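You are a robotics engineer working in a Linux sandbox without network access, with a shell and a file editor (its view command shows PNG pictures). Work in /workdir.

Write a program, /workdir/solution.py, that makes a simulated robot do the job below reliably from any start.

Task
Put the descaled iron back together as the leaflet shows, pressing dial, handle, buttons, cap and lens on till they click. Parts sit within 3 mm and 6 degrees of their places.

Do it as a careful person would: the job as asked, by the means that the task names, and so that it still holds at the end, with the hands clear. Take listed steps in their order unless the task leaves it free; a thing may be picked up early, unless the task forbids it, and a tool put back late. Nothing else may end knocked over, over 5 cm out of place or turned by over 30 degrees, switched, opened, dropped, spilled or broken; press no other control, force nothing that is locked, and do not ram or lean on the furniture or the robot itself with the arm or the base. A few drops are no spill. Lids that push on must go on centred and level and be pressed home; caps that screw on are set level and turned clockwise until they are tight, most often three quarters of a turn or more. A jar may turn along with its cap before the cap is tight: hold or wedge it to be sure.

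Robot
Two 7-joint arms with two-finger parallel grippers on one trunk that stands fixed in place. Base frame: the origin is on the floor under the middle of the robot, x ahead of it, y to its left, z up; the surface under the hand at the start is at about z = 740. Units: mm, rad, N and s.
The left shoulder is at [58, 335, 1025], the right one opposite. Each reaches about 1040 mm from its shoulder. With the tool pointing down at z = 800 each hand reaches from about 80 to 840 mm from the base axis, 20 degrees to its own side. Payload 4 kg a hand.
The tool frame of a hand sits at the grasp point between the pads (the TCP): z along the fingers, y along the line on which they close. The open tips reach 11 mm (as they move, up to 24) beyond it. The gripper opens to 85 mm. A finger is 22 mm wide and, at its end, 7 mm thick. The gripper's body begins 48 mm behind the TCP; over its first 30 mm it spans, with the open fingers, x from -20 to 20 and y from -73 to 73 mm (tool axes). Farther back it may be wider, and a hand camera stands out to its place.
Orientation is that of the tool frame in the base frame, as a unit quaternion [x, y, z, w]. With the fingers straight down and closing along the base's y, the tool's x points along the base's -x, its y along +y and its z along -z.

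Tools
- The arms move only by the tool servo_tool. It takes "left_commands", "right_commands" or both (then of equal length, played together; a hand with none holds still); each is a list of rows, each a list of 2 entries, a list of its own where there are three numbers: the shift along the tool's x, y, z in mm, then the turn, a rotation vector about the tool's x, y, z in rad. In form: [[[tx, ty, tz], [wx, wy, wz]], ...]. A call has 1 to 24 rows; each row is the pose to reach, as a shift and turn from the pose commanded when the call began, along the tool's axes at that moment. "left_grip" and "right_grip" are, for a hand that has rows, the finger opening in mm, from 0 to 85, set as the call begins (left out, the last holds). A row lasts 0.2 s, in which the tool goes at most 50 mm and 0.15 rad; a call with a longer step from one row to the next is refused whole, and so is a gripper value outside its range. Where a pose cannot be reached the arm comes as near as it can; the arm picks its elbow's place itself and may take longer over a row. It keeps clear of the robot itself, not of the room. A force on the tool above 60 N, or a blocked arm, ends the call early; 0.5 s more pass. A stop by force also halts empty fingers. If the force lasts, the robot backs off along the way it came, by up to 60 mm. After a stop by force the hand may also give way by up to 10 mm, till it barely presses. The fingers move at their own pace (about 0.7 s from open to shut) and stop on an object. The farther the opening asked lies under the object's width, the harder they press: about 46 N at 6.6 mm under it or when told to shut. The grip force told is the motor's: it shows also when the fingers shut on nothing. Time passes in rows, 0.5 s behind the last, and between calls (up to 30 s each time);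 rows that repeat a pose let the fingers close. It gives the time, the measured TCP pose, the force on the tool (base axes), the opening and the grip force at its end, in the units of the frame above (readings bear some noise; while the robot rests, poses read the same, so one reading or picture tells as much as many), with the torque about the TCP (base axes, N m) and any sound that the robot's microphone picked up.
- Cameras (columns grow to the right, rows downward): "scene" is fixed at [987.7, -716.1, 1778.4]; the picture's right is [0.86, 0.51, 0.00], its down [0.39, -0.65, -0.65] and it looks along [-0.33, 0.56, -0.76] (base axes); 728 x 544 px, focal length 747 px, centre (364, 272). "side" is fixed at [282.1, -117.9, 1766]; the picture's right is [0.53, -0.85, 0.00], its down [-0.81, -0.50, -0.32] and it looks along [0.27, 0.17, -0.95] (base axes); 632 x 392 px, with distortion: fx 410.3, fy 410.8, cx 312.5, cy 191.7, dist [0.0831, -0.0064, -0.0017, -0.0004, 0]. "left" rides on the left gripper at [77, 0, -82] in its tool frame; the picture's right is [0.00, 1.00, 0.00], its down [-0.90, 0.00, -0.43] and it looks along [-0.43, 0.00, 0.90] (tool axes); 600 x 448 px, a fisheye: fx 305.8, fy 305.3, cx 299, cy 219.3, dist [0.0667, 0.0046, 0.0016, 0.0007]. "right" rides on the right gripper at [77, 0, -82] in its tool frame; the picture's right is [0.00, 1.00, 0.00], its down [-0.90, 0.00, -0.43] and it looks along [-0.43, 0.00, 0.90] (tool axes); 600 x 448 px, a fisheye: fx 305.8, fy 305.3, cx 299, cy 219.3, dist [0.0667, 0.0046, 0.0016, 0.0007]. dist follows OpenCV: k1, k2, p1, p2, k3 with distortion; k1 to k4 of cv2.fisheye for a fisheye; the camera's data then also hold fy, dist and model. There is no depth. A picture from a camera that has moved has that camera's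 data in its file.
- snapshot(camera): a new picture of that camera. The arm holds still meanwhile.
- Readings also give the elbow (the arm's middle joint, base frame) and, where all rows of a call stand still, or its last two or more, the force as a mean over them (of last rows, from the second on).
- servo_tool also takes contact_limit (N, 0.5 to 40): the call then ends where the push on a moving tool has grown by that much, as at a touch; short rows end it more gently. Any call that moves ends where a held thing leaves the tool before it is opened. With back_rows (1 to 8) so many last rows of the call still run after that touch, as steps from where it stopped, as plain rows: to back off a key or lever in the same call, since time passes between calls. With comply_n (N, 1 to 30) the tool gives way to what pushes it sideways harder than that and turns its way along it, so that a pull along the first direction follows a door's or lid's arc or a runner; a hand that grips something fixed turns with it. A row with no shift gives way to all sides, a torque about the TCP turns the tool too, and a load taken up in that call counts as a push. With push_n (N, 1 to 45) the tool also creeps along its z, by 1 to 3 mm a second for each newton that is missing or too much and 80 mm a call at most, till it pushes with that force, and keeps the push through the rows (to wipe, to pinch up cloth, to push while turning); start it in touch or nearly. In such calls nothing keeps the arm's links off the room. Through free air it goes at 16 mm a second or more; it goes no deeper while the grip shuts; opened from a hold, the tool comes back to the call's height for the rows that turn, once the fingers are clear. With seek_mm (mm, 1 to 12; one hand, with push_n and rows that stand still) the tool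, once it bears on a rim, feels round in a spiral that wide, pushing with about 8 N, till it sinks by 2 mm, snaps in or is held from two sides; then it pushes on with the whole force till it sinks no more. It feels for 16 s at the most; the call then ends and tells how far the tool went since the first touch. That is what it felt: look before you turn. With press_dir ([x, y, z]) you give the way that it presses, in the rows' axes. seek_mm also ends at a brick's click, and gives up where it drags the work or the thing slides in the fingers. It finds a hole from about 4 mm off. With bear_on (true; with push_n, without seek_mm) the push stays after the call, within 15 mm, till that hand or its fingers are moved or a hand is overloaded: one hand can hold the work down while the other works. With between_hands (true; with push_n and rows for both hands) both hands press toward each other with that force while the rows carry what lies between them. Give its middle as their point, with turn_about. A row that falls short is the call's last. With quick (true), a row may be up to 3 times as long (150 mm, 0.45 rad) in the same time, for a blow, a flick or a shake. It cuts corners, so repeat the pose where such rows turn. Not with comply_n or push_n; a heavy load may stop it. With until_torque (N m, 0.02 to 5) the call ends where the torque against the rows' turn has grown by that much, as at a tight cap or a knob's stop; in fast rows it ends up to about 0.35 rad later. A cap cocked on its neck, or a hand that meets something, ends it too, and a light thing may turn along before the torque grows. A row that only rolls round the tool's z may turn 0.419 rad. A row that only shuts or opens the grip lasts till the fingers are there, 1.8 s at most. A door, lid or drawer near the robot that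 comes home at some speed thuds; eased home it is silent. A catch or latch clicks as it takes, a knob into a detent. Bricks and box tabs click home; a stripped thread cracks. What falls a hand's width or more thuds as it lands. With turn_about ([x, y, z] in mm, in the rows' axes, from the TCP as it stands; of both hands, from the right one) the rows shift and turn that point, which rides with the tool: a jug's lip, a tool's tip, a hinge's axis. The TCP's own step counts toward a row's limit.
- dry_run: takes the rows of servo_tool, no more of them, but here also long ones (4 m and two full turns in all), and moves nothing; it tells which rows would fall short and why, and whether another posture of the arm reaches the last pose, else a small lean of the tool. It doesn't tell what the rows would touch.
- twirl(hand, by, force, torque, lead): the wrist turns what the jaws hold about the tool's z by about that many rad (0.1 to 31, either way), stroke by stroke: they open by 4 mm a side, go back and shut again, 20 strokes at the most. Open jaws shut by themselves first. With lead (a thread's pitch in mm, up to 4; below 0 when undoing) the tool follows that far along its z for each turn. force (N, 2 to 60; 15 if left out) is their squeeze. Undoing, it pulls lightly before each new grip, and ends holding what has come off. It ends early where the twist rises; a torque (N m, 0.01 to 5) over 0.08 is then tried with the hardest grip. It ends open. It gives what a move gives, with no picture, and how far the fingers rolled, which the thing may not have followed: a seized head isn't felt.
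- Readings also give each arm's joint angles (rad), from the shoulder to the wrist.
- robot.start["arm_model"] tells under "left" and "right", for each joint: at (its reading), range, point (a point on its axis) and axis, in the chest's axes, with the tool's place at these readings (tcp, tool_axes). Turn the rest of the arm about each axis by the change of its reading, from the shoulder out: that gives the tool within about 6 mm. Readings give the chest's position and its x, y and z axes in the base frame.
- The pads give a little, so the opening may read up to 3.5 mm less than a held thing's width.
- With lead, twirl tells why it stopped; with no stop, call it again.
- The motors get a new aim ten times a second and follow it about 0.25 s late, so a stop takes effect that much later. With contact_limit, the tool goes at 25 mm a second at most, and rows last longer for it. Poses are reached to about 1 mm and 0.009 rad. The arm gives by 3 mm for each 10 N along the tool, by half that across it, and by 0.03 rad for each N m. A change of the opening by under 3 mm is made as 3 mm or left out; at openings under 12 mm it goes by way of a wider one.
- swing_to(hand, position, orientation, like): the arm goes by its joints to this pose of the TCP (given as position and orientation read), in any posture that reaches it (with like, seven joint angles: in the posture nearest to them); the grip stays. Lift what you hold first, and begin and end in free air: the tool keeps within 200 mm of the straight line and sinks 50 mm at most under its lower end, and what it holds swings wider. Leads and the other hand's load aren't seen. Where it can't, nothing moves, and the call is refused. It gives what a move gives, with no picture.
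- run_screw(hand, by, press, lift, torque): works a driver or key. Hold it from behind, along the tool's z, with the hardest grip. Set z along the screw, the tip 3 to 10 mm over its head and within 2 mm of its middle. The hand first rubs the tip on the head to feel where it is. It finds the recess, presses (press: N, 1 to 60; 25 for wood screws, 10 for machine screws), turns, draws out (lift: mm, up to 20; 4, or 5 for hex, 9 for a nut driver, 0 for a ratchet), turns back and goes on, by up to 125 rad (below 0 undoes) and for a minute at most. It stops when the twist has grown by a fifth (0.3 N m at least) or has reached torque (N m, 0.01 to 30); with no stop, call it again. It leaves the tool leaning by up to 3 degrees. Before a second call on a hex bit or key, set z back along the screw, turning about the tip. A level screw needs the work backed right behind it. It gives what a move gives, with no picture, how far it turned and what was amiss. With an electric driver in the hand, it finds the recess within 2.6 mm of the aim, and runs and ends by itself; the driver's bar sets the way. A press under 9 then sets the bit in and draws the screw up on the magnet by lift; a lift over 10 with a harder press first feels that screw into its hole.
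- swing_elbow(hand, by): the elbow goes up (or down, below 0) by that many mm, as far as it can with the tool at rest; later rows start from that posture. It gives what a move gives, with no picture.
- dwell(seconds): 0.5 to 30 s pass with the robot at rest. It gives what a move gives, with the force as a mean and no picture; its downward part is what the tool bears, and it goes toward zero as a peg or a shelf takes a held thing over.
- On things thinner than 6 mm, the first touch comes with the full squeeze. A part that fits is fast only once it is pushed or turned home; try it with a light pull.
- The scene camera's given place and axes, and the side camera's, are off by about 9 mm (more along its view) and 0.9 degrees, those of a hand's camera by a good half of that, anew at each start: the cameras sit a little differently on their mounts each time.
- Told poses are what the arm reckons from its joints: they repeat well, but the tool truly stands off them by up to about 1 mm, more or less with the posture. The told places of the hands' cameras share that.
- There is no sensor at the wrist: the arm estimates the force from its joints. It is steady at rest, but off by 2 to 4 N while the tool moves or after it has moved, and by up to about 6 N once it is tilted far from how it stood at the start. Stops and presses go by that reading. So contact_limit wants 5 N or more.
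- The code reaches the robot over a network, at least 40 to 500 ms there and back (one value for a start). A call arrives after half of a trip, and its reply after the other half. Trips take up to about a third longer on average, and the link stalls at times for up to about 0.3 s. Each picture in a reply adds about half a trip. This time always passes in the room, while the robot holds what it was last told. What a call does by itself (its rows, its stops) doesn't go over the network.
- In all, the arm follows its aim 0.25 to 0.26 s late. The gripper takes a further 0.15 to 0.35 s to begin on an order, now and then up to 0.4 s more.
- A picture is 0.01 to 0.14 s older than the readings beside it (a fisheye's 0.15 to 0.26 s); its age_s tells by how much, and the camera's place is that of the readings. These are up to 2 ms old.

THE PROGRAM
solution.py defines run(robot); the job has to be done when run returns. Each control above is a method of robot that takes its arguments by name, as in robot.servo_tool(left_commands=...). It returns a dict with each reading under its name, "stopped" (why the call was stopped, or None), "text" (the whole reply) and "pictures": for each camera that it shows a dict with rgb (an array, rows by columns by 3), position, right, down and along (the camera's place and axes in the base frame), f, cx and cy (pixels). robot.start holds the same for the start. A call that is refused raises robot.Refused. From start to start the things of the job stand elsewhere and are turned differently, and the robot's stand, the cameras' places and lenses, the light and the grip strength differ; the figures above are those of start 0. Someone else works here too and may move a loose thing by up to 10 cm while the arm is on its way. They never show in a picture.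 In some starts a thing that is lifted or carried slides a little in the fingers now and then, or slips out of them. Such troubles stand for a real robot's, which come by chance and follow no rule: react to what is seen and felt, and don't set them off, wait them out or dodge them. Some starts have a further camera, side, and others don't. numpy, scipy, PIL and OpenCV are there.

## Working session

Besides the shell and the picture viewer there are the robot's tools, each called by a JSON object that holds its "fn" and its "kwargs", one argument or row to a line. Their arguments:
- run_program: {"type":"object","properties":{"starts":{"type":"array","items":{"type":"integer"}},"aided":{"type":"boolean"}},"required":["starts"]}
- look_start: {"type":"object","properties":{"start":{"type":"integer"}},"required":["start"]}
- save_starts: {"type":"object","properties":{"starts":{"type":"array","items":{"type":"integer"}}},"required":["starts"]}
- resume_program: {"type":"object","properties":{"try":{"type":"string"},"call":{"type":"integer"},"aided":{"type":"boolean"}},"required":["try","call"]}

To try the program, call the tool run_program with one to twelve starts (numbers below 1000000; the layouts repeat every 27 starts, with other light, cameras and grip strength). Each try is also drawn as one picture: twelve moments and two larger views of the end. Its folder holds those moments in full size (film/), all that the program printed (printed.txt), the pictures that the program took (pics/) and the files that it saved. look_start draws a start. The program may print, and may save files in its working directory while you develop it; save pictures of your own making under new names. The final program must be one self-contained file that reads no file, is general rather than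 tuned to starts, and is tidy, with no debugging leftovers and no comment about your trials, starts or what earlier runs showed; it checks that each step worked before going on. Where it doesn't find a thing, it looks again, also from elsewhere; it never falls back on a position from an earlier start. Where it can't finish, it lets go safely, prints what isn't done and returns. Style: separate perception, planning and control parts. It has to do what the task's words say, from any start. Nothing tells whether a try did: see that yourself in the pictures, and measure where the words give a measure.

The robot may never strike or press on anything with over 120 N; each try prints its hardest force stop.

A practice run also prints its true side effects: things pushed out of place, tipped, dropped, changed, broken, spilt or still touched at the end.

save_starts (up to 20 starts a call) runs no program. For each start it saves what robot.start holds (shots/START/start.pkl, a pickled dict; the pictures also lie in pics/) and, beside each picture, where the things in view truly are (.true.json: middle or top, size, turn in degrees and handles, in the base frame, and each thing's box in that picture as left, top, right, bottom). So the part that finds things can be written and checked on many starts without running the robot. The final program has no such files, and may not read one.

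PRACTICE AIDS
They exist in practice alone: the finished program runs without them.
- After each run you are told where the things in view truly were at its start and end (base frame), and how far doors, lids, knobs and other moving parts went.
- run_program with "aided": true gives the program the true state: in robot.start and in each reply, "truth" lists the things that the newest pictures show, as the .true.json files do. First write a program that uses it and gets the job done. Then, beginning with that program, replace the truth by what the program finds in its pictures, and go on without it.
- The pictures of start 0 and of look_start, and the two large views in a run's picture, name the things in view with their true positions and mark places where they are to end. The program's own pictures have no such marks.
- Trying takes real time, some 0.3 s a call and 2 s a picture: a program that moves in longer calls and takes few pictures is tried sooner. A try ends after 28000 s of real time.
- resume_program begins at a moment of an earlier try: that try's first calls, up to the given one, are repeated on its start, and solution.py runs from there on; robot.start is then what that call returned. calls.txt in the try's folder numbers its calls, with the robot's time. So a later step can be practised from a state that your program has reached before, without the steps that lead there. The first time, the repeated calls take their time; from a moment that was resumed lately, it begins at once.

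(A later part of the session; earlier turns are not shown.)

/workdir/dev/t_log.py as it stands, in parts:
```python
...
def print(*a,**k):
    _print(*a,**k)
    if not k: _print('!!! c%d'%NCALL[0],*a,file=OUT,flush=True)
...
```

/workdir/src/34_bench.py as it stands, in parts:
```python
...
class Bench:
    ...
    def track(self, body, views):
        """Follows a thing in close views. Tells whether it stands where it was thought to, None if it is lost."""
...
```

```bash
cd /workdir; cat > dev/lg.sh <<'E'
#!/bin/sh
# condensed log
grep -v "^  held" runs/$1/log.txt | grep -v "^  track.* True" | grep -v "^    c[0-9]* [lr] 7.0 .*[0-9 ]\]  $" | grep -v "swing_elbow \[\]\|^    c[0-9]* [lr] w[0-9.]* miss .*\]  $\|SET DOWN" | python3 -c "
import sys,re
prev=set()
for l in sys.stdin:
    l=l.rstrip()
    if l.startswith('STOCK'):
        it=re.findall(r'([a-z]+ ?#?\d?) (MISSING|-?\d+,-?\d+/-?\d+)',l); cur=[]
        for n,p in it:
            if p=='MISSING': cur.append(n+' '+p); continue
            x,y,a=map(int,re.split('[,/]',p))
            if not any(n==m and abs(x-u)+abs(y-v)<12 and abs((a-b+180)%360-180)<10 for m,u,v,b in prev): cur.append(n+' '+p)
        first=not prev; prev={(n,*map(int,re.split('[,/]',p))) for n,p in it if p!='MISSING'}
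        l=l[:l.index('s ')+1]+' '+('' if first else ' '.join(cur))
    l=re.sub(r'\.0\b','',l); l=re.sub(r'views \[(\d+).*?(\d+)\]',r'v\1-\2',l); l=l.replace(', ',',').replace('; the commanded pose is now the measured one','')
    print(l[:230])
"
E
chmod +x dev/lg.sh; for s in 0 2 10 12; do echo "=== $s"; dev/lg.sh 030_start$s | grep -v "^  File\|^    [~a-z^][^0-9]"; done
```

```text
=== 0
STOCK [0,11] 106s 
## cap left cost19 tilt35 early2 c33 t64
  INSPECT cap#1 -> cap#1 v16-18 [737.  -70.8 740. ] yaw89 [([738,-70,751],[736,766],179,90)] t168
no knock
## button right cost22 tilt35 early12 c67 t168
  SLIDE False [ -38.8  -41.2    0.     0.     0.  -349.1]
  SLIDE False [-38.8 -41.2   0.    0.    0.  349.1]
  SLIDE False [   1.8  -60.     0.     0.     0.  -349.1]
  SLIDE False [  1.8 -60.    0.    0.    0.  349.1]
  SLIDE False [ 81.7 -57.6   0.    0.    0.    0. ]
  SLIDE False [-78.2 -62.3   0.    0.    0.    0. ]
  SLIDE False [   3. -100.    0.    0.    0.    0.]
  SLIDE False [  41.8  -58.8    0.     0.     0.  -349.1]
  SLIDE False [ 41.8 -58.8   0.    0.    0.  349.1]
  SLIDE False [ -38.2  -61.2    0.     0.     0.  -349.1]
  SLIDE False [-38.2 -61.2   0.    0.    0.  349.1]
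  SLIDE False [ 42.9 -98.8   0.    0.    0.    0. ]
  SLIDE False [ -37.  -101.1    0.     0.     0.     0. ]
## soleplate left cost0 tilt-0 early0 c86 t206
  SLIDE True [  40.     1.2    0.     0.     0.  -698.1]
slid True
[([660,17,762],[740,784],-130,0)]
STOCK [26,35] 46s sole 659,15/-129 butt#2 592,-223/0 cap#1 737,-70/-90
TRUTH [[([738,-70,751],[736,766],179,90)],[([580,-342,747],[740,755],-123,0),([593,-223,747],[740,755],-71,180)]]
  INSPECT cap#1 -> cap#1 v36-38 [737.2 -70.6 740. ] yaw-92 [([738,-70,751],[736,766],179,90)] t366
## cap#1 right cost12 tilt-14 early0 c148 t366
    c164 r 7 w16 miss [-0.2 -0.2  9.4] z1.4 F [ 0 -1  0]  T
  INSPECT cap#1 -> cap#1 v43-46 [560.   -9.2 740. ] yaw-135 [([559,-8,751],[737,765],-44,90)] t441
## cap#1 right cost13 tilt-7 early0 c183 t441
    c199 r 7 w15.6 miss [-0.3  0.4  5.4] z-2.6 F [-1  0  2]  T
  INSPECT cap#1 -> cap#1 v51-54 [560.1  -9.5 740. ] yaw45 [([560,-9,751],[736,766],135,90)] t510
## cap#1 left cost21 tilt35 early8 c216 t510
  INSPECT cap -> cap#2 v59-62 [557.7 -13.4 740. ] yaw0 [([558,-12,748],[740,756],-59,0)] t596
## cap#2 right cost21 tilt35 early8 c256 t596
  INSPECT cap#1 -> cap#1 v67-70 [560.4  -6.3 740. ] yaw-86 [([561,-8,751],[738,765],-1,90)] t690
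## cap#1 right cost23 tilt35 early8 c296 t690
  INSPECT cap -> cap v75-78 [558.8 -10.5 740. ] yaw0 [([559,-9,748],[740,756],-72,0)] t770
  INSPECT button#2 -> button#2 v79-81 [ 592.  -224.1  740. ] yaw0 [([580,-342,747],[740,755],-123,0),([593,-223,747],[740,755],-71,180)] t801
## button#2 left cost19 tilt35 early8 c345 t801
  INSPECT button#1 -> button#1 v86-88 [ 588.8 -219.4  740. ] yaw1 [([580,-342,747],[740,755],-123,0),([589,-218,749],[736,761],91,90)] t882
## button#1 right cost21 tilt-21 early0 c380 t882
    c397 r 7 w14.8 miss [0.2 0.2 9.1] z1.1 F [-1  0  1]  T
  INSPECT button#1 -> button#1 v93-96 [530.2 -39.7 740. ] yaw180 [([580,-342,747],[740,755],-123,0),([530,-38,749],[736,761],-90,90)] t972
## button#1 right cost18 tilt14 early0 c419 t972
    c435 r 7 w17.7 miss [-0.2  0.1  9.7] z1.7 F [-2 -1  1]  T
  INSPECT button#1 -> button#1 v101-104 [528.  -39.3 740. ] yaw0 [([580,-342,747],[740,755],-123,0),([528,-39,749],[736,761],-90,90)] t1054
## button#1 right cost27 tilt25 early8 c456 t1054
  INSPECT button -> button#2 v109-112 [535.1 -50.  740. ] yaw0 [([580,-342,747],[740,755],-123,0),([536,-50,747],[740,755],53,180)] t1139
## button#2 left cost19 tilt30 early8 c496 t1139
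  INSPECT button#1 -> button v117-120 [514.9 -86.5 740. ] yaw0 [([580,-342,747],[740,755],-123,0),([515,-86,747],[740,755],-151,0)] t1224
## soleplate left cost8 tilt-0 early0 c537 t1233
  SLIDE True [-29.8 -28.8  -0.6  -1.1   1.2 670.8]
!!! c553 Not done: thermostat,seal,skirt,tank,heel rest,dial,pump,pump,handle,button,button,rod,lens,cap.
END c553 t1270 cpu166 rss689
=== 2
STOCK [0,11] 109s 
## button left cost18 tilt35 early8 c34 t80
  INSPECT button#1 -> button#2 v16-19 [ 537.  -129.7  740. ] yaw0 [([465,-171,747],[740,755],-144,0),([561,-130,773],[761,786],90,90)] t196
## thermostat right cost6 tilt35 early0 c70 t196
    c86 r 7 w25.7 miss [ 0.7 -0.6  7.9] z-0.1 F [-1  2  4]  T
## seal right cost6 tilt-28 early0 c88 t244
    c103 r w20 miss [-0.3  1.5  0.5] z110.4 F [-1 -2  1]  heard: thud
DROPPED seal [800. -10.]
STOCK [27,36] 96s seal#1 830,-28/-84 butt#2 536,-130/0 ther#1 531,-251/89
TRUTH [[([465,-171,747],[740,755],-144,0),([561,-130,773],[761,786],90,90)],[([481,-284,759],[740,778],66,0)],[([577,-37,756],[740,772],-139,0)]]
  INSPECT button#2 -> button v37-40 [ 534.9 -129.6  740. ] yaw0 [([465,-171,747],[740,755],-144,0),([561,-130,773],[761,786],90,90)] t425
  INSPECT thermostat#1 -> thermostat#1 v41-43 [ 532.1 -250.5  740. ] yaw90 [([481,-284,759],[740,778],66,0)] t459
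## thermostat#1 left cost11 tilt35 early6 c165 t459
  INSPECT thermostat -> thermostat v48-50 [ 529.5 -248.1  740. ] yaw-88 [([481,-284,759],[740,778],66,0)] t549
  INSPECT seal#1 -> seal#1 v51-756,[740,772],-139,0)] t565
## seal#1 left cost30 tilt-35 early0 c204 t565
    c223 l 7 w25.7 miss [-0.2  0.7  8.6] z0.6 F [ 1 -2  2]  T
!!! c243 up the seal is not where it was
    c263 l w85.3 miss [-0.1 -0.3 -0.6] z221.5 F [-1  0  0]  heard: thud
STOCK [60,69] 74s seal 494,537/0 ther 529,-248/-87
  INSPECT seal -> seal v70-72 [493.5 536.4 740. ] yaw0 [([577,-37,756],[740,772],-139,0)] t793
!!! c293 Not done: thermostat,seal,skirt,tank,heel rest,dial,pump,pump,handle,button,button,rod,lens,cap.
END c293 t807 cpu208 rss757
=== 10
STOCK [0,11] 117s 
## lens right cost22 tilt35 early10 c33 t59
  INSPECT lens#1 -> lens#1 v16-18 [ 555.7 -271.2  740. ] yaw-74 [([555,-272,748],[737,759],16,90)] t147
## lens#1 right cost26 tilt25 early12 c65 t147
!!! c82 knock something lies under the lens
    c89 r 7 w15.5 miss [-0.2  0.5 17.4] z9.4 F [ 0 -1 -2]  T
    c93 r 7 w15.5 miss [-0.3 -0.1 18.3] z10.3 F [ 0  1 -2]  T
    c97 r 7 w15.5 miss [-0.9 -0.2 19. ] z11 F [ 2  0 -3]  T
    c101 r 7 w15.5 miss [ 0.1  0.6 19.2] z11.2 F [ 0  0 -2]  T
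    c105 r 7 w15.5 miss [ 0.1  0.  19.1] z11.1 F [ 2  0 -2]  T
    c109 r 7 w15.5 miss [-0.6 -0.3 19. ] z11 F [ 2  1 -3]  T
    c114 r 7 w15.5 miss [ 0.3  0.1 19.2] z11.2 F [ 0 -1  0]  T
    c119 r 7 w15.5 miss [-1.2  0.1 18.9] z10.9 F [ 1  0 -3]  T
    c123 r 7 w15.5 miss [-0.4  0.2 19.1] z11.1 F [ 1 -1 -2]  T
    c127 r 7 w15.5 miss [ 0.5  0.7 19. ] z11 F [ 0 -2  0]  T
    c131 r 7 w15.5 miss [ 0.6 -0.1 19.5] z11.5 F [ 1  0 -2]  T
    c136 r 7 w15.5 miss [ 1.4  0.4 19.4] z11.4 F [-1 -2  0]  T
    c141 r 7 w15.5 miss [ 0.  -0.5 19.1] z11.1 F [ 0  0 -2]  T
    c146 r 7 w15.5 miss [-0.4 -0.6 19.2] z11.2 F [ 1 -2 -1]  T
    c150 r 7 w15.5 miss [-0.1 -0.4 19.2] z11.2 F [ 1 -1 -2]  T
    c154 r 7 w15.5 miss [-0.5 -0.7 19.3] z11.3 F [ 1  1 -3]  T
    c159 r 7 w15.5 miss [ 1.6  0.4 19.1] z11.1 F [ 0 -2  0]  T
    c163 r 7 w15.5 miss [ 1.4  0.7 19.2] z11.2 F [ 0 -2  1]  T
    c167 r 7 w15.5 miss [ 0.8 -0.2 19.3] z11.3 F [-1 -2  0]  T
    c171 r 7 w15.5 miss [ 1.7 -0.5 19.4] z11.4 F [-1 -2  1]  T
    c177 r 7 w15.5 miss [ 1.1 -3.4 19. ] z11 F [2 0 2]  T
    c181 r 7 w15.5 miss [-0.4 -0.8 19. ] z11 F [2 0 3]  T
    c185 r 7 w15.5 miss [ 0.6 -0.6 18.8] z10.8 F [1 1 2]  T
    c190 r 7 w15.5 miss [ 1.3  2.6 19.1] z11.1 F [ 0 -3  4]  T
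    c195 r 7 w15.5 miss [-0.3  3.5 18.9] z10.9 F [ 0 -2  1]  T
Traceback (most recent call last):
<run_path>.Setback: something lies under the lens

During handling of the above exception,another exception occurred:

Traceback (most recent call last):
<run_path>.Setback: the lens cannot be set down

!!! c195 <run_path>.Setback: the lens cannot be set down
END c195 t385 cpu69 rss462
=== 12
STOCK [0,11] 118s 
## thermostat left cost72 tilt-55 early4 c33 t67
## seal right cost20 tilt35 early10 c54 t144
## tank left cost0 tilt-0 early0 c74 t189
    c90 l w56.1 miss [0.1 0.  0.3] z110.2 F [0 0 0]  heard: thud
DROPPED tank [530.  50.]
## handle left cost0 tilt-0 early0 c90 t222
    c103 l w36.3 miss [-0.5  0.2  1.1] z110.6 F [-2 -1  0]  heard: thud
DROPPED handle [ 470. -160.]
STOCK [26,35] 96s hand 465,-152/136 tank 523,51/89 seal#1 529,-69/-91 ther#2 568,177/44
TRUTH [[([566,174,750],[730,769],135,112)],[([530,-69,747],[737,758],179,90)],[([524,54,767],[740,794],89,0)],[([465,-151,755],[740,770],137,0)]]
!!! c153 up the thermostat is not where it was
STOCK [40,49] 72s ther#1 571,178/39
!!! c205 up the thermostat is not where it was
STOCK [54,63] 70s seal#1 529,-69/89 ther#2 568,176/44
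  INSPECT seal#1 -> seal#1 v64-67 [530.3 -69.8 740. ] yaw-91 [([530,-69,747],[737,758],179,90)] t693
## seal#1 right cost9 tilt30 early0 c259 t693
    c277 r 7 w12.4 miss [-0.8  0.5  8.6] z0.6 F [0 4 4]  T
  INSPECT seal -> seal v72-75 [529.4 -69.6 740. ] yaw0 [([528,-68,756],[740,772],7,0)] t776
!!! c300 Not done: thermostat,seal,skirt,tank,heel rest,dial,pump,pump,handle,button,button,rod,lens,cap.
END c300 t790 cpu299 rss754
```

```bash
cd /workdir; for s in 3 11; do echo "=== $s"; dev/lg.sh 030_start$s | grep -v "^  File\|^    [~a-z^][^0-9]" | sed 's/(\[\(464,-166\|487,13\|486,14\)[^)]*),\?//; s/  */ /g; s/ 740. \]/]/'; done
```

```text
=== 3
STOCK [0,11] 105s 
## lens left cost18 tilt30 early10 c34 t62
## cap left cost21 tilt35 early2 c55 t132
## pump left cost0 tilt-7 early0 c74 t164
 c88 l w16.5 miss [ 0.3 0. -0.5] z103.2 F [0 1 1] heard: thud
DROPPED pump [650. -10.]
STOCK [23,32] 41s lens#2 649,-78/0 cap#1 519,-122/-137 pump#1 620,20/133
TRUTH [[([650,-78,747],[740,754],-113,180)],[([521,-123,751],[736,766],-44,90)],[([621,20,746],[739,754],-136,90),]]
 INSPECT lens#2 -> lens#2 v33-36 [648.7 -79.4] yaw0 [([650,-78,747],[740,754],-113,180)] t317
## lens#2 right cost21 tilt30 early8 c139 t317
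 INSPECT lens#1 -> lens#1 v41-44 [649.2 -70.3] yaw92 [([650,-69,748],[737,759],-179,90)] t396
## lens#1 left cost20 tilt30 early8 c177 t396
 INSPECT lens -> lens v49-52 [647. -70.8] yaw-90 [([648,-70,747],[740,754],-33,0)] t478
 INSPECT cap#1 -> cap#1 v53-56 [ 520.3 -123.7] yaw47 [([521,-123,751],[736,766],-44,90)] t515
## cap#1 left cost17 tilt30 early8 c233 t515
 INSPECT cap -> cap#2 v61-64 [ 531.1 -131.4] yaw0 [([532,-131,748],[740,756],95,0)] t597
## cap#2 left cost24 tilt35 early8 c273 t597
 INSPECT cap#1 -> cap#1 v69-72 [ 532.2 -127.] yaw-130 [([533,-126,751],[736,766],139,90)] t679
## cap#1 left cost18 tilt25 early8 c313 t679
 INSPECT cap -> cap#2 v77-80 [ 528.7 -131.3] yaw0 [([530,-131,748],[740,756],97,0)] t761
## cap#2 left cost24 tilt35 early8 c353 t761
 INSPECT cap#1 -> cap#2 v85-88 [ 544.1 -108.8] yaw0 [([545,-108,748],[740,756],91,0)] t843
## cap#2 left cost18 tilt35 early8 c393 t843
 INSPECT cap#1 -> cap#1 v93-96 [532.7 -96.4] yaw-136 [([533,-96,751],[736,766],-45,90)] t934
## cap#1 left cost17 tilt30 early8 c434 t934
!!! c456 up the cap does not stay upright
STOCK [101,110] 38s lens 647,-70/0 cap#2 527,-98/0
 INSPECT cap#2 -> cap#2 v111-114 [527.8 -99.3] yaw0 [([529,-99,748],[740,756],-53,0)] t1110
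## cap#2 left cost18 tilt35 early8 c509 t1110
 INSPECT cap#1 -> cap#1 v119-122 [ 529.6 -101.7] yaw-136 [([530,-102,751],[736,766],134,90)] t1198
## cap#1 left cost17 tilt30 early8 c550 t1198
 INSPECT cap -> cap#2 v127-130 [ 530. -102.9] yaw0 [([531,-103,748],[740,756],113,0)] t1278
## cap#2 left cost22 tilt35 early8 c591 t1278
 INSPECT cap#1 -> cap#1 v135-138 [ 523.5 -105.9] yaw43 [([524,-105,751],[736,767],-48,90)] t1365
## cap#1 left cost16 tilt25 early8 c632 t1365
 INSPECT cap -> cap#2 v143-146 [ 529.6 -104.9] yaw0 [([530,-105,748],[740,756],114,0)] t1447
## cap#2 left cost18 tilt35 early8 c673 t1447
 INSPECT cap#1 -> cap#2 v151-154 [544. -81.5] yaw0 [([545,-81,748],[740,756],118,0)] t1527
## cap#2 left cost16 tilt30 early8 c713 t1527
!!! c736 up the cap does not stay upright
STOCK [159,168] 42s cap#2 513,-88/0
 INSPECT pump#1 -> pump#1 v169-172 [620.7 19.9] yaw134 [([621,20,746],[739,754],-136,90),] t1712
## pump#1 right cost9 tilt25 early0 c790 t1712
 c806 r 7 w8.1 miss [0.4 0.2 6.4] z-1.6 F [ 1 -2 0] T
 INSPECT pump -> pump v177-180 [620.8 21.4] yaw0 [([621,20,771],[740,802],-149,0),] t1782
!!! c831 Not done: thermostat,seal,skirt,tank,heel rest,dial,pump,pump,handle,button,button,rod,lens,cap.
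END c831 t1796 cpu251 rss859
=== 11
STOCK [0,11] 105s 
## cap right cost1 tilt-14 early0 c33 t71
 c47 r w29.5 miss [-0. -0.3 -1.1] z110.5 F [1 2 0] heard: thud
DROPPED cap [ 710. -220.]
## lens right cost3 tilt-21 early0 c47 t128
 c60 r w23.8 miss [-0.4 0.6 -0.1] z109.4 F [ 0 1 -3] heard: thud
DROPPED lens [ 740. -310.]
## button right cost0 tilt-0 early0 c60 t148
 c73 r w26.3 miss [ 0.6 -0.4 -0. ] z109.3 F [-1 1 -2] heard: thud
DROPPED button [ 620. -250.]
## dial right cost0 tilt-0 early0 c73 t167
 c86 r w61.9 miss [-0.3 -0.6 0.4] z110.6 F [ 2 1 -2] heard: thud
DROPPED dial [ 530. -280.]
## thermostat right cost4 tilt-21 early0 c86 t187
 c95 r w0 miss [ 0.4 -0.9 0.2] z45.2 F [-1 0 -3] stopped in row 2 (right hand): the held thing left the tool
!!! c95 knock the right arm stopped in row 2 (right hand): the held thing left the tool
## heel rest left cost0 tilt-0 early0 c97 t208
 c111 l w51.8 miss [ 0.4 -0.4 -0.1] z109.5 F [-1 1 0] heard: thud
DROPPED heel rest [680. 290.]
STOCK [29,38] 107s dial 529,-280/0 heel 680,261/0 butt 621,-250/0 ther#2 774,-514/-66 lens#1 862,-205/-143 cap#1 800,-183/102
TRUTH [[([799,-182,751],[738,764],-168,90)],[([861,-205,748],[737,759],-53,90)],[([621,-248,747],[740,755],149,0)],[([529,-278,747],[740,755],15,0)],[([773,-513,753],[739,766],24,90)],[([682,262,77
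 INSPECT cap#1 -> cap#1 v39-40 [ 800.2 -183.6] yaw-79 [([799,-182,751],[738,764],-168,90)] t355
!!! c150 up no hand can right the cap
STOCK [41,50] 74s 
 INSPECT cap#1 -> cap#1 v51-54 [ 800.5 -183.7] yaw-78 [([799,-182,751],[738,764],-168,90)] t501
!!! c200 up no hand can right the cap
STOCK [55,64] 68s lens#1 862,-205/37
 INSPECT lens#1 -> lens#1 views [] [ 862.3 -205.4] yaw37 [([861,-205,748],[737,759],-53,90)] t570
## lens#1 right cost31 tilt-42 early0 c233 t570
 c250 r 7 w15.5 miss [-0.2 -0.2 15.1] z7.1 F [0 1 0] T
!!! c250 up something lies under the lens
 c257 r 7 w15.5 miss [ 0. 0.2 11.9] z3.9 F [ 1 1 -2] T
STOCK [70,79] 76s lens#1 860,-205/-143
 INSPECT lens#1 -> lens#1 views [] [ 860.7 -205.9] yaw-144 [([859,-205,748],[737,759],-54,90)] t727
## lens#1 right cost27 tilt30 early8 c291 t727
 INSPECT lens -> lens v84-85 [ 858.8 -206.5] yaw0 [([858,-204,747],[740,754],86,0)] t824
 INSPECT button -> button v86-89 [ 463.1 -167.8] yaw0 [([621,-248,747],[740,755],149,0)] t880
 INSPECT dial -> dial v90-92 [ 529.5 -280.4] yaw0 [([529,-278,747],[740,755],15,0)] t912
 INSPECT thermostat#2 -> thermostat#2 v93-96 [ 773.7 -514.5] yaw-66 [([773,-513,753],[739,766],24,90)] t963
## thermostat#2 right cost5 tilt-21 early0 c368 t963
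 c386 r 7 w36 miss [-0.1 1.3 6.4] z-1.6 F [ 1 0 -2] T
 INSPECT thermostat#2 -> thermostat#2 v101-104 [529.8 -68.3] yaw90 [([529,-66,753],[739,766],180,90)] t1073
## thermostat#2 right cost2 tilt7 early0 c408 t1073
 c424 r 7 w38.2 miss [-0.6 0.4 9.1] z1.1 F [ 0 2 -1] T
 INSPECT thermostat#2 -> thermostat#2 v109-112 [529.3 -69.3] yaw90 [([529,-67,753],[739,766],-180,90)] t1170
## thermostat#2 right cost1 tilt7 early0 c445 t1170
 c461 r 7 w38.2 miss [-0.2 0.2 8.3] z0.3 F [1 0 0] T
 INSPECT thermostat#2 -> thermostat#2 v117-120 [529.5 -67.7] yaw90 [([529,-66,753],[739,766],180,90)] t1266
## thermostat#2 right cost1 tilt7 early0 c482 t1266
 c498 r 7 w38.2 miss [0.1 0.3 8.5] z0.5 F [ 1 1 -3] T
 INSPECT thermostat#2 -> thermostat#2 v125-128 [529.3 -68.8] yaw91 [([529,-67,753],[739,766],-179,90)] t1365
## thermostat#2 right cost1 tilt7 early0 c519 t1365
 c535 r 7 w38.2 miss [-0.1 -0.1 8.3] z0.3 F [-1 2 -1] T
 INSPECT thermostat#2 -> thermostat#2 v133-136 [530. -67.3] yaw90 [([530,-65,753],[739,766],-180,90)] t1458
## thermostat#2 right cost1 tilt7 early0 c556 t1458
 c572 r 7 w38.2 miss [ 0.1 -0.2 9.3] z1.3 F [2 0 0] T
!!! c574 up the thermostat does not stay upright
STOCK [141,150] 66s ther#2 527,-68/91 lens 859,-205/0 cap#1 800,-183/-76
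 INSPECT thermostat#2 -> thermostat#2 v151-154 [528.4 -68.7] yaw91 [([528,-67,753],[739,766],-179,90)] t1658
## thermostat#2 right cost1 tilt7 early0 c629 t1658
 c645 r 7 w38.2 miss [0.4 0.4 8.6] z0.6 F [ 0 -1 0] T
 INSPECT thermostat#2 -> thermostat#2 v159-162 [529.8 -66.8] yaw90 [([530,-65,753],[739,766],-180,90)] t1750
## thermostat#2 right cost1 tilt7 early0 c666 t1750
 c682 r 7 w38.2 miss [-0.2 -0.3 11.6] z3.6 F [-2 1 -1] T
 INSPECT thermostat#2 -> thermostat#2 v167-170 [528. -68.8] yaw92 [([527,-67,753],[739,766],-178,90)] t1846
## thermostat#2 right cost1 tilt7 early0 c703 t1846
 c719 r 7 w38.2 miss [0.4 0.1 8.5] z0.5 F [ 1 1 -1] T
 INSPECT thermostat#2 -> thermostat#2 v175-178 [530. -66.1] yaw91 [([529,-64,753],[739,766],-180,90)] t1941
## thermostat#2 right cost1 tilt7 early0 c740 t1941
 c756 r 7 w38.2 miss [0.1 0.4 8.9] z0.9 F [ 0 0 -3] T
 INSPECT thermostat#2 -> thermostat#2 v183-186 [527.3 -68.1] yaw92 [([527,-66,753],[739,766],-179,90)] t2035
## thermostat#2 right cost1 tilt7 early0 c777 t2035
 c793 r 7 w38.2 miss [-0.6 -0.3 8.6] z0.6 F [ 2 0 -2] T
 INSPECT thermostat#2 -> thermostat#2 v191-194 [529.3 -66.4] yaw91 [([529,-64,753],[739,766],-179,90)] t2130
## thermostat#2 right cost2 tilt7 early0 c814 t2130
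 c830 r 7 w38.2 miss [ 0.3 -0.1 8.2] z0.2 F [1 2 0] T
!!! c832 up the thermostat does not stay upright
STOCK [199,208] 55s cap#1 800,-183/103
 INSPECT heel rest -> heel rest v209-212 [681. 261.5] yaw1 [([682,262,772],[740,805],-179,0)] t2317
!!! c887 Not done: thermostat,seal,skirt,tank,heel rest,dial,pump,pump,handle,button,button,rod,lens,cap.
END c887 t2343 cpu668 rss864
```

```bash
cd /workdir; ls; wc -l src/*; cat build.sh; cat src/10_geometry.py src/20_parts.py
```

```text
build.sh
dev
pics
runs
shots
solution.py
src
start0
v
  228 src/10_geometry.py
  193 src/20_parts.py
  226 src/30_perception.py
  148 src/32_search.py
  162 src/34_bench.py
   96 src/40_reach.py
  189 src/45_grasps.py
  182 src/50_control.py
  403 src/60_job.py
 1827 total
#!/bin/sh
# usage: build.sh [dev tail files]
cd /workdir; cat src/*.py "$@" > solution.py
"""Reassembles the cordless steam iron in the order of its leaflet.

Parts: geometry, shapes, perception, planning, control, the job. Units: mm, rad, N.
A pose is a 4x4 matrix; a part's frame has its origin under its foot and x toward the iron's nose.
"""
from collections import namedtuple
from contextlib import suppress
from copy import copy
from functools import cached_property, lru_cache
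from itertools import islice, product

import cv2
import numpy as np
from scipy.spatial.transform import Rotation

# ======================================================================================
# Geometry
# ======================================================================================

HANDS = ("left", "right")
UP = np.array([0.0, 0.0, 1.0])


def rot_z(angle):
    c, s = np.cos(angle), np.sin(angle)
    return np.array([[c, -s, 0], [s, c, 0], [0, 0, 1.0]])


def rot_y(angle):
    c, s = np.cos(angle), np.sin(angle)
    return np.array([[c, 0, s], [0, 1.0, 0], [-s, 0, c]])


def frame(position=(0, 0, 0), rotation=np.eye(3)):
    pose = np.eye(4)
    pose[:3, :3], pose[:3, 3] = rotation, position
    return pose


def level(x, y, z, yaw=0.0):
    return frame((x, y, z), rot_z(yaw))


HALF_TURN = level(0, 0, 0, np.pi)


def twist(vector):
    """The pose with the given shift (first three) and rotation vector (last three)."""
    return frame(vector[:3], cv2.Rodrigues(np.array(vector[3:6], float))[0])


def untwist(pose):
    return np.r_[pose[:3, 3], Rotation.from_matrix(pose[:3, :3]).as_rotvec()]


def inverse(pose):
    return frame(-pose[:3, :3].T @ pose[:3, 3], pose[:3, :3].T)


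def apply(pose, points):
    return np.asarray(points, float) @ pose[:3, :3].T + pose[:3, 3]


def shifted(pose, x=0.0, y=0.0, z=0.0):
    return frame(pose[:3, 3] + (x, y, z), pose[:3, :3])


def yaw_of(pose):
    return np.arctan2(pose[1, 0], pose[0, 0])


def lean_of(pose):
    return np.arccos(np.clip(pose[2, 2], -1, 1))


def wrap(angle):
    return (angle + np.pi) % (2 * np.pi) - np.pi


def unit(vectors):
    return vectors / np.maximum(np.linalg.norm(vectors, axis=-1, keepdims=True), 1e-12)


def pointing_down(yaw, tilt=0.0):
    """Tool axes with the fingers down; at yaw 0 the camera is on the -x side and tilt swings the tips to +x."""
    return rot_z(yaw) @ rot_y(-tilt) @ np.diag([-1.0, 1.0, -1.0])


def circle(diameter, x=0.0, y=0.0, sides=24):
    angles = np.arange(sides) * 2 * np.pi / sides
    return np.c_[x + diameter / 2 * np.cos(angles), y + diameter / 2 * np.sin(angles)]


def rounded(corners, radius):
    """The outline with its sharp corners rounded."""
    corners, outline = np.asarray(corners, float), []
    for before, corner, after in zip(np.roll(corners, 1, 0), corners, np.roll(corners, -1, 0)):
        back, ahead = unit(before - corner), unit(after - corner)
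        turn = np.pi - np.arccos(np.clip(back @ ahead, -1, 1))
        if turn < 0.6 or radius <= 0:
            outline.append(corner)
            continue
        reach = radius * np.tan(turn / 2)
        centre = corner + unit(back + ahead) * np.hypot(reach, radius)
        start = np.r_[corner + back * reach - centre, 0]
        outline += [centre + (rot_z(turn * k / 5) @ start)[:2] for k in range(6)]
    return np.array(outline)


def mirrored(half, radius=0.0):
    """An outline from its half at y > 0, given from the nose to the back."""
    other = [(x, -y) for x, y in half[::-1] if y > 0]
    return rounded(list(half) + other, radius)


def slab(back, front, width, radius=0.0):
    return mirrored([(front, width / 2), (back, width / 2)], radius)


def bow(back, nose, width, power, radius, cut=None):
    """The iron's pointed outline, cut off square at x = cut."""
    stations = np.linspace(nose, back if cut is None else cut, 14 if cut is None else 8)
    return mirrored([(x, width / 2 * (1 - ((x - back) / (nose - back)) ** power)) for x in stations], radius)


class Solid:
    """A convex body between two outlines with matching corners."""

    def __init__(self, low, bottom, top, high=None, drawn=True):
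        self.low = np.c_[low, np.full(len(low), float(bottom))]
        self.high = np.c_[low if high is None else high, np.full(len(low), float(top))]
        self.drawn = drawn
        low_next, high_next = np.roll(self.low, -1, 0), np.roll(self.high, -1, 0)
        self.sides = unit(np.cross(high_next - self.low, self.high - low_next))
        self.set_hull(np.vstack([self.low, self.high]), np.vstack([self.sides, UP, -UP]))

    def set_hull(self, corners, normals):
        self.corners, self.normals = corners, normals
        self.offsets = (corners @ normals.T).max(0)
        self.centre = corners.mean(0)
        self.radius = np.linalg.norm(corners - self.centre, axis=1).max()

    def distance(self, points):
        """A lower bound of the distance to the body, negative inside it."""
        return (points @ self.normals.T - self.offsets).max(-1)

    def hides(self, points, eye, margin=0.0):
        """Which of the points the body hides from the eye."""
        rays = unit(points - eye)
        near = np.linalg.norm(np.cross(rays, self.centre - eye), axis=1) < self.radius + 2 * margin
        at_point = points[near] @ self.normals.T - self.offsets - margin
        at_eye = eye @ self.normals.T - self.offsets - margin
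        crossing = at_point / (at_point - at_eye + 1e-12)
        enter = np.where(at_point > 0, np.where(at_eye < 0, crossing, 2.0), 0.0).max(1)
        leave = np.where((at_point <= 0) & (at_eye > 0), crossing, 1.0).min(1)
        near[near] = enter < leave
        return near

    def edges(self):
        """Start, end and the normals of the two adjoining faces, for every edge."""
        up = np.tile(UP, (len(self.low), 1))
        return [(self.high, np.roll(self.high, -1, 0), up, self.sides),
                (self.low, np.roll(self.low, -1, 0), -up, self.sides),
                (self.low, self.high, np.roll(self.sides, 1, 0), self.sides)]


def rim(outline, height, facing=UP):
    """The edges of a hole in a level face."""
    start = np.c_[outline, np.full(len(outline), float(height))]
    end = np.roll(start, -1, 0)
    return start, end, np.tile(facing, (len(start), 1)), unit(np.cross(UP, end - start))


class Shape:
    """Solids and holes, with sample points along the edges. The true edges stray from these by the roughness."""

    def __init__(self, solids, rims=(), spacing=2.0, roughness=0.0):
        self.solids, self.roughness = solids, roughness
        groups = [(k, *edge) for k, solid in enumerate(solids) if solid.drawn for edge in solid.edges()]
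        groups += [(-1, *edge) for edge in rims]
        rows = []
        for owner, start, end, first, second in groups:
            for a, b, n1, n2 in zip(start, end, first, second):
                count = max(1, round(np.linalg.norm(b - a) / spacing))
                along = (np.arange(count)[:, None] + 0.5) / count
                rows.append(np.c_[a + along * (b - a), np.tile(np.r_[unit(b - a), n1, n2, owner], (count, 1))])
        rows = np.vstack(rows)
        beside = rows[:, :3] + 0.3 * (rows[:, 9:12] - rows[:, 6:9] * (abs(rows[:, 8:9]) > 0.99))
        for k, solid in enumerate(solids):
            keep = (solid.distance(beside) > 0) | (rows[:, 12] == k) | (rows[:, 12] < 0)
            rows, beside = rows[keep], beside[keep]
        self.points, self.tangents, self.first, self.second = (rows[:, i:i + 3] for i in (0, 3, 6, 9))
        self.owner = rows[:, 12].astype(int)
        self.crease = (self.first * self.second).sum(1) < 0.8
        self.measure()

    def measure(self):
        self.corners = np.vstack([solid.corners for solid in self.solids])
        self.height = self.corners[:, 2].max()
        self.reach = np.linalg.norm(self.corners[:, :2], axis=1).max()

    def moved(self, pose):
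        """A copy of the shape in that pose."""
        shape, turn = copy(self), pose[:3, :3].T
        shape.points, shape.solids = apply(pose, self.points), [copy(solid) for solid in self.solids]
        shape.tangents, shape.first, shape.second = self.tangents @ turn, self.first @ turn, self.second @ turn
        for solid in shape.solids:
            solid.set_hull(apply(pose, solid.corners), solid.normals @ turn)
        shape.measure()
        return shape

    def seen_from(self, eye):
        """Indices of the edge samples in sight of the eye (given in the shape's frame)."""
        facing_first = ((eye - self.points) * self.first).sum(1) > 0
        facing_second = ((eye - self.points) * self.second).sum(1) > 0
        outline = facing_first != facing_second
        index = np.flatnonzero(np.where(self.owner < 0, facing_first, outline | (facing_first & self.crease)))
        lifted = self.points[index] + 0.3 * unit(eye - self.points[index]) + 0.05 * UP
        for k, solid in enumerate(self.solids):
            keep = ~solid.hides(lifted, eye) | (self.owner[index] == k)
            index, lifted = index[keep], lifted[keep]
        return index

    def hides(self, points, eye, margin=0.0):
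        return np.any([solid.hides(points, eye, margin) for solid in self.solids], axis=0)

    def distance(self, points):
        return np.min([solid.distance(points) for solid in self.solids], axis=0)


# ======================================================================================
# The parts and the gripper
# ======================================================================================

TABLE = 740.0
QUARTER = np.pi / 2
ONE_WAY, TWO_WAYS, ANY_WAY = 1, 2, 24

# A thing's colour against the table's (brightness, red over green, green over blue, as logarithms), how far
# that varies, and the height at which its outline shows best.
Look = namedtuple("Look", "tint spread height")

# The tool's tilts for ordinary work, and those that lie a quarter turn apart with the hand clear of the table.
TILTS = np.radians([0, -7, 7, -14, 14, -21, 21, -28, 28, -35, 35, -42])
RIGHTING_TILTS = np.radians([30, 35, 25, -60, -55, -65])

# A way to hold a part: where along its x, the yaw of the tool, the width between the pads, the finger tips'
# heights over its foot, how far off the pads' middle it may sit, and the tool's tilts.
Grip = namedtuple("Grip", "x yaw width tips slides tilts", defaults=[(0,), TILTS])

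# A spot at which the finger tips press a part home: where along its x, how high it is, its radius, the opening,
# and how much the push slants along its x.
Push = namedtuple("Push", "x top radius width slant", defaults=[0, 0])

# turns: its equivalent yaws. rims: the heights over its seat at which it meets a guide, first the one on which it
# lands when off centre. early: how far above its seat the fingers may let go. For a part that has fallen over,
# righted: the kind that the next step makes of it, and rest: the pose of its upright frame in its present one.
Kind = namedtuple("Kind", "name shape look turns grips pushes rims early clicks righted rest",
                  defaults=[ONE_WAY, (), (), (), 0, False, None, np.eye(4)])


def post(diameter, bottom, top, x=0.0, y=0.0):
    return Solid(circle(diameter, x, y, 24 if diameter < 12 else 48), bottom, top)


def knob_shape(diameter, height, bore, roughness=0.0):
    return Shape([post(diameter, 0, height)], [rim(circle(bore), 0, -UP)], roughness=roughness)


def soleplate_shape():
    solids = [Solid(bow(-113.3, 115.2, 112.5, 2.75, 5.1), 0, 4.1), Solid(bow(-109.3, 109.8, 102.3, 2.75, 5.1), 4.1, 16)]
    pins = [post(6.1, 16, 43, x, y) for x, y in ((-91.8, 16), (-91.8, -16), (6.3, 0))]
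    return Shape(solids + pins, [rim(circle(16.7, 48.2), 16), rim(slab(-58.7, -21.4, 27.2), 16)])


def skirt_shape():
    holes = [circle(7, -90, 16), circle(7, -90, -16), circle(7, 8.1), circle(17, 50.1), slab(-57.2, -18.8, 28.6)]
    body = Solid(bow(-110.9, 113.1, 110.2, 2.75, 5.7), 0, 16, bow(-108.1, 111.7, 104.3, 2.75, 5.7))
    return Shape([body], [rim(hole, 16) for hole in holes])


def tank_shape():
    solids = [Solid(bow(-160.9, 58.6, 96.8, 2.75, 4.5, -50), 0, 14), Solid(bow(-160.9, 52.4, 90.6, 2.75, 3.6, -47.5), 14, 24.2),
              Solid(mirrored([(21.3, 15), (-0.1, 24.1), (-50.1, 24.1)], 5.5), 24.2, 54), post(13.2, 24.2, 32, 36.4)]
    holes = [circle(13.5, -23.9, 12.5), circle(13.5, -23.9, -12.5), circle(8.8, 6.2)]
    return Shape(solids, [rim(hole, 54) for hole in holes] + [rim(circle(8.6, 36.4), 32)])


def heel_shape():
    return Shape([Solid(slab(-19, 19, 96, 7), 0, 14.5), Solid(slab(-17.5, 17.5, 95.5, 5), 14.5, 34, slab(-16.3, 16.3, 47.8, 1)),
                  Solid(slab(-16, 16, 43.8, 1), 34, 54), Solid(slab(-7.4, 7.4, 20, 0.5), 54, 65)])


def handle_shape():
    outlines = [mirrored([(-47.7, 14), (-56.7, 22.8), (-85.8, 22.8)], 7), slab(-54.7, 16.1, 28.1),
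                mirrored([(86.2, 15), (65.4, 24), (18.1, 24), (10.1, 14)], 7)]
    solids = [Solid(outline, bottom, top) for outline in outlines for bottom, top in ((0, 13.8), (13.8, 24.1))]
    holes = [circle(9.2, 41, 12.5), circle(9.2, 41, -12.5), circle(17.2, 71.1)]
    return Shape(solids + [post(6.1, 24.1, 29.5, -69)], [rim(hole, 24.1) for hole in holes])


def thermostat_shape():
    blocks = [Solid(slab(-18.1, 18.1, 26.1, 3), 0, 13.1), Solid(slab(-16, 16, 20, 2.2), 13.1, 20)]
    return Shape(blocks + [post(12.1, 20, 27), post(6, 27, 37)])


def rod_shape():
    return Shape([post(4, 0, 16), post(7.2, 16, 60), post(15.7, 60, 98.2), Solid(circle(15.7, sides=48), 98.2, 100, circle(12.2, sides=48))])


def rack_shape():
    """The rack, with its origin under the rod."""
    blocks = [Solid(slab(x - 15, x + 15, 30, 3), 6, top) for x, top in ((-151, 22), (-101, 22), (-51, 22), (0, 40))]
    return Shape([Solid(slab(-171, 19, 40, 3), 0, 6)] + blocks)


def leaflet_shape():
    """The leaning sheet on its stand; its origin lies under a strip along the lower edge."""
    return Shape([Solid(slab(-15, 15, 420), 0, 0.5, drawn=False), Solid(slab(-15, -13, 420), 0, 262, slab(142, 144, 420)),
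                  Solid(slab(-12, 190, 418), 0, 240, slab(132, 190, 418), drawn=False)], spacing=8)


@lru_cache(None)
def gripper_at(width):
    """The palm and the fingers at this opening, in the tool frame."""
    tip, half = tip_reach(width), width / 2

    def band(x, inner, outer, side):
        return slab(-x, x, outer - inner) + (0, side * (inner + outer) / 2)

    solids = [Solid(slab(-38, 38, 84), -130, -74)]
    for side in (1, -1):
        solids += [Solid(band(11, half, half + 6.5, side), tip - 38, tip),
                   Solid(band(7.5, half + 6, half + 14, side), tip - 40, tip - 5, band(7.5, half + 6, half + 12.5, side)),
                   Solid(band(17, half + 1, half + 14, side), tip - 46, tip - 39),
                   Solid(band(20, 5, 68, side), -90, tip - 46, band(17, half + 1, half + 29, side))]
    return Shape(solids, spacing=3.0)


def tip_reach(width):
    """How far the finger tips reach beyond the TCP at this opening."""
    return np.sqrt(57.5 ** 2 - (width / 2 - 5.7) ** 2) - 34.2


def grey(brightness, spread, height):
    return Look((brightness, -0.18, -0.29), (spread, 0.07, 0.08), height)


def fallen(kind, rotation, righted):
    """The kind as it rests on the table after that turn."""
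    corners = kind.shape.corners @ rotation.T
    rest = frame(-(corners.min(0) + corners.max(0) * (1, 1, 0)) / (2, 2, 1), rotation)
    shape, grips = kind.shape.moved(rest), []
    for grip in kind.grips:
        x, _, z = apply(rest, (grip.x, 0, grip.tips[-1] + 6))
        if abs((rotation @ rot_z(grip.yaw))[1, 1]) > 0.9 and grip.yaw < np.pi:
            grips += [Grip(x, yaw, grip.width, (max(z - 8, 1.5),), tilts=RIGHTING_TILTS) for yaw in (0, np.pi)]
    look = (CREAM if kind is THERMOSTAT else kind.look)._replace(height=0.75 * shape.height)
    return Kind(kind.name, shape, look, kind.turns if rotation[2, 2] < -0.9 else ONE_WAY, grips, righted=righted, rest=rest)


def misplaced(kind):
    """The fallen kind where no hand can turn it: its first step is to be laid, as it is, somewhere else."""
    grips, length = [grip._replace(tilts=TILTS) for grip in kind.grips], np.ptp(kind.shape.corners[:, 0])
    by_the_ends = [grip._replace(x=0, yaw=grip.yaw + QUARTER, width=length) for grip in grips if length < 66]
    return kind._replace(righted=kind, grips=grips + by_the_ends)


def rests_of(kind):
    """The kind upright, on its side and, if it is a knob, upside down."""
    sides = [fallen(kind, rot_y(QUARTER) @ rot_z(yaw), kind) for yaw in ((0, QUARTER) if kind is THERMOSTAT else (0,))]
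    return [kind] + sides + [fallen(kind, rot_y(np.pi), sides[0])] * kind.clicks


BUILT_UP = Look((0, -0.3, -0.31), (0.5, 0.45, 0.1), 26)
CREAM = Look((0.2, -0.1, 0), (0.4, 0.12, 0.35), 25)
CAMERA_AND_WRIST = Shape([Solid(slab(38, 112, 50), -135, -70), post(96, -310, -130)], spacing=12)
TABLE_TOP = Kind("table", Shape([Solid(slab(0, 1500, 3000), -500, 0)], spacing=1000), None)
LEAFLET = Kind("leaflet", leaflet_shape(), grey(0.35, 0.3, 0))
RACK = Kind("rack", rack_shape(), Look((-0.65, 0.05, -0.05), (0.35, 0.12, 0.14), 15))
SOLEPLATE = Kind("soleplate", soleplate_shape(), grey(0.2, 0.17, 12), ONE_WAY, [Grip(-91.8, yaw, 38, (34,)) for yaw in (0, np.pi)])
THERMOSTAT = Kind("thermostat", thermostat_shape(), Look((-0.05, 0.03, 0.45), (0.35, 0.15, 0.25), 19), TWO_WAYS,
                  [Grip(0, 0, 26, (8, 5.5)), Grip(0, QUARTER, 36, (8, 5.5))], [Push(0, 38, 3)], (8,), early=2)
SEAL = Kind("seal", Shape([post(15.8, 0, 30.4)], [rim(circle(5.9), 31.8), rim(circle(5.9), 0, -UP)]),
            Look((-0.3, 0.65, -0.05), (0.3, 0.25, 0.15), 24), ANY_WAY, [Grip(0, 0, 16, (14,))], [Push(0, 32, 8)], (8,))
SKIRT = Kind("skirt", skirt_shape(), grey(-0.3, 0.22, 12), ONE_WAY, [Grip(-83.2, yaw, 52, (7,)) for yaw in (QUARTER, -QUARTER)],
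             [Push(-5, 16, 11, 60)], (28, 23.7, 12), early=12)
TANK = Kind("tank", tank_shape(), Look((-0.15, -1.0, -0.35), (0.35, 0.35, 0.12), 24), ONE_WAY,
            [Grip(-14, yaw, 48, (32,)) for yaw in (0, np.pi)] + [Grip(-14.4, yaw, 71.4, (37,)) for yaw in (QUARTER, -QUARTER)],
            [Push(-8, 54, 11)], (12, 7.7))
HEEL = Kind("heel rest", heel_shape(), grey(0.3, 0.3, 28), ONE_WAY,
            [Grip(0, k * QUARTER, (44, 32)[k % 2], (38,)) for k in range(4)], [Push(0, 65, 8)], (12,))
DIAL = Kind("dial", knob_shape(52.5, 14.6, 6.5, 0.8), Look((0.2, -0.16, 0.25), (0.25, 0.07, 0.2), 12), ANY_WAY,
            [Grip(0, 0, 53, (2,))], [Push(0, 15, 11)], (10,), clicks=True)
PUMP = Kind("pump", Shape([post(12.6, 1, 29.7), post(7.4, 29.7, 61)]), grey(0.3, 0.3, 25), ANY_WAY,
            [Grip(0, 0, 8, (38,))], [Push(0, 62, 4)], (30,))
HANDLE = Kind("handle", handle_shape(), grey(-0.2, 0.22, 20), ONE_WAY, [Grip(-4, yaw, 28, (4,)) for yaw in (0, np.pi)],
              [Push(x, 24, 11, slant=-0.2) for x in (-42, -52)], (32, 11), clicks=True)
BUTTON = Kind("button", knob_shape(17.6, 13.9, 8.2), Look((-0.1, -0.55, -0.72), (0.35, 0.2, 0.22), 11), ANY_WAY,
              [Grip(0, 0, 18, (2,), (0, 3, -3))], [Push(0, 15, 9)], (8,), clicks=True)
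ROD = Kind("rod", rod_shape(), Look((-0.1, -0.6, 0.16), (0.4, 0.2, 0.17), 85),
           ANY_WAY, [Grip(0, 0, 16, (84,))], [Push(0, 100, 8)], (56, 80, 40, 20, 10), early=8)
LENS = Kind("lens", knob_shape(15.7, 12.8, 6.5), Look((0, 0.2, 0.55), (0.3, 0.2, 0.35), 9), ANY_WAY,
            [Grip(0, 0, 16, (2,))], [Push(0, 14, 8)], (5,), clicks=True)
CAP = Kind("cap", knob_shape(20.8, 15.5, 17, 0.8), grey(0.35, 0.2, 13), ANY_WAY,
           [Grip(0, 0, 21, (2,), (0, 4, -4, 7.5, -7.5))], [Push(0, 16, 10)], (8,), clicks=True)

# How a part may come to rest after a fall. The broad, flat ones land as they were held.
RESTS = {kind.name: [kind] for kind in (SKIRT, TANK, HANDLE)}
RESTS |= {kind.name: rests_of(kind) for kind in (THERMOSTAT, SEAL, HEEL, DIAL, PUMP, BUTTON, ROD, LENS, CAP)}

# The leaflet's steps: the part, the part that locates it, and its seat in that one's frame.
STEPS = [(THERMOSTAT, SOLEPLATE, (-40, 0, 8)), (SEAL, SOLEPLATE, (48.2, 0, 8)), (SKIRT, SOLEPLATE, (-1.85, 0, 16)),
         (TANK, SOLEPLATE, (42, 0, 32)), (HEEL, SOLEPLATE, (-91.8, 0, 32)), (DIAL, THERMOSTAT, (0, 0, 27)),
         (PUMP, TANK, (-23.9, 12.5, 24)), (PUMP, TANK, (-23.9, -12.5, 24)), (HANDLE, SOLEPLATE, (-22.9, 0, 86)),
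         (BUTTON, HANDLE, (41, 12.5, 24)), (BUTTON, HANDLE, (41, -12.5, 24)), (ROD, HANDLE, (71.1, 0, -56)),
         (LENS, HANDLE, (-69, 0, 24)), (CAP, TANK, (36.4, 0, 24.2))]

# Where pumps and rod stand in the rack, and the heights at which the rod meets the rim of its hole.
RACKED = [(PUMP, (-101, 0, 6)), (PUMP, (-51, 0, 6)), (ROD, (0, 0, 6))]
RACK_RIMS = (34, 18)
```

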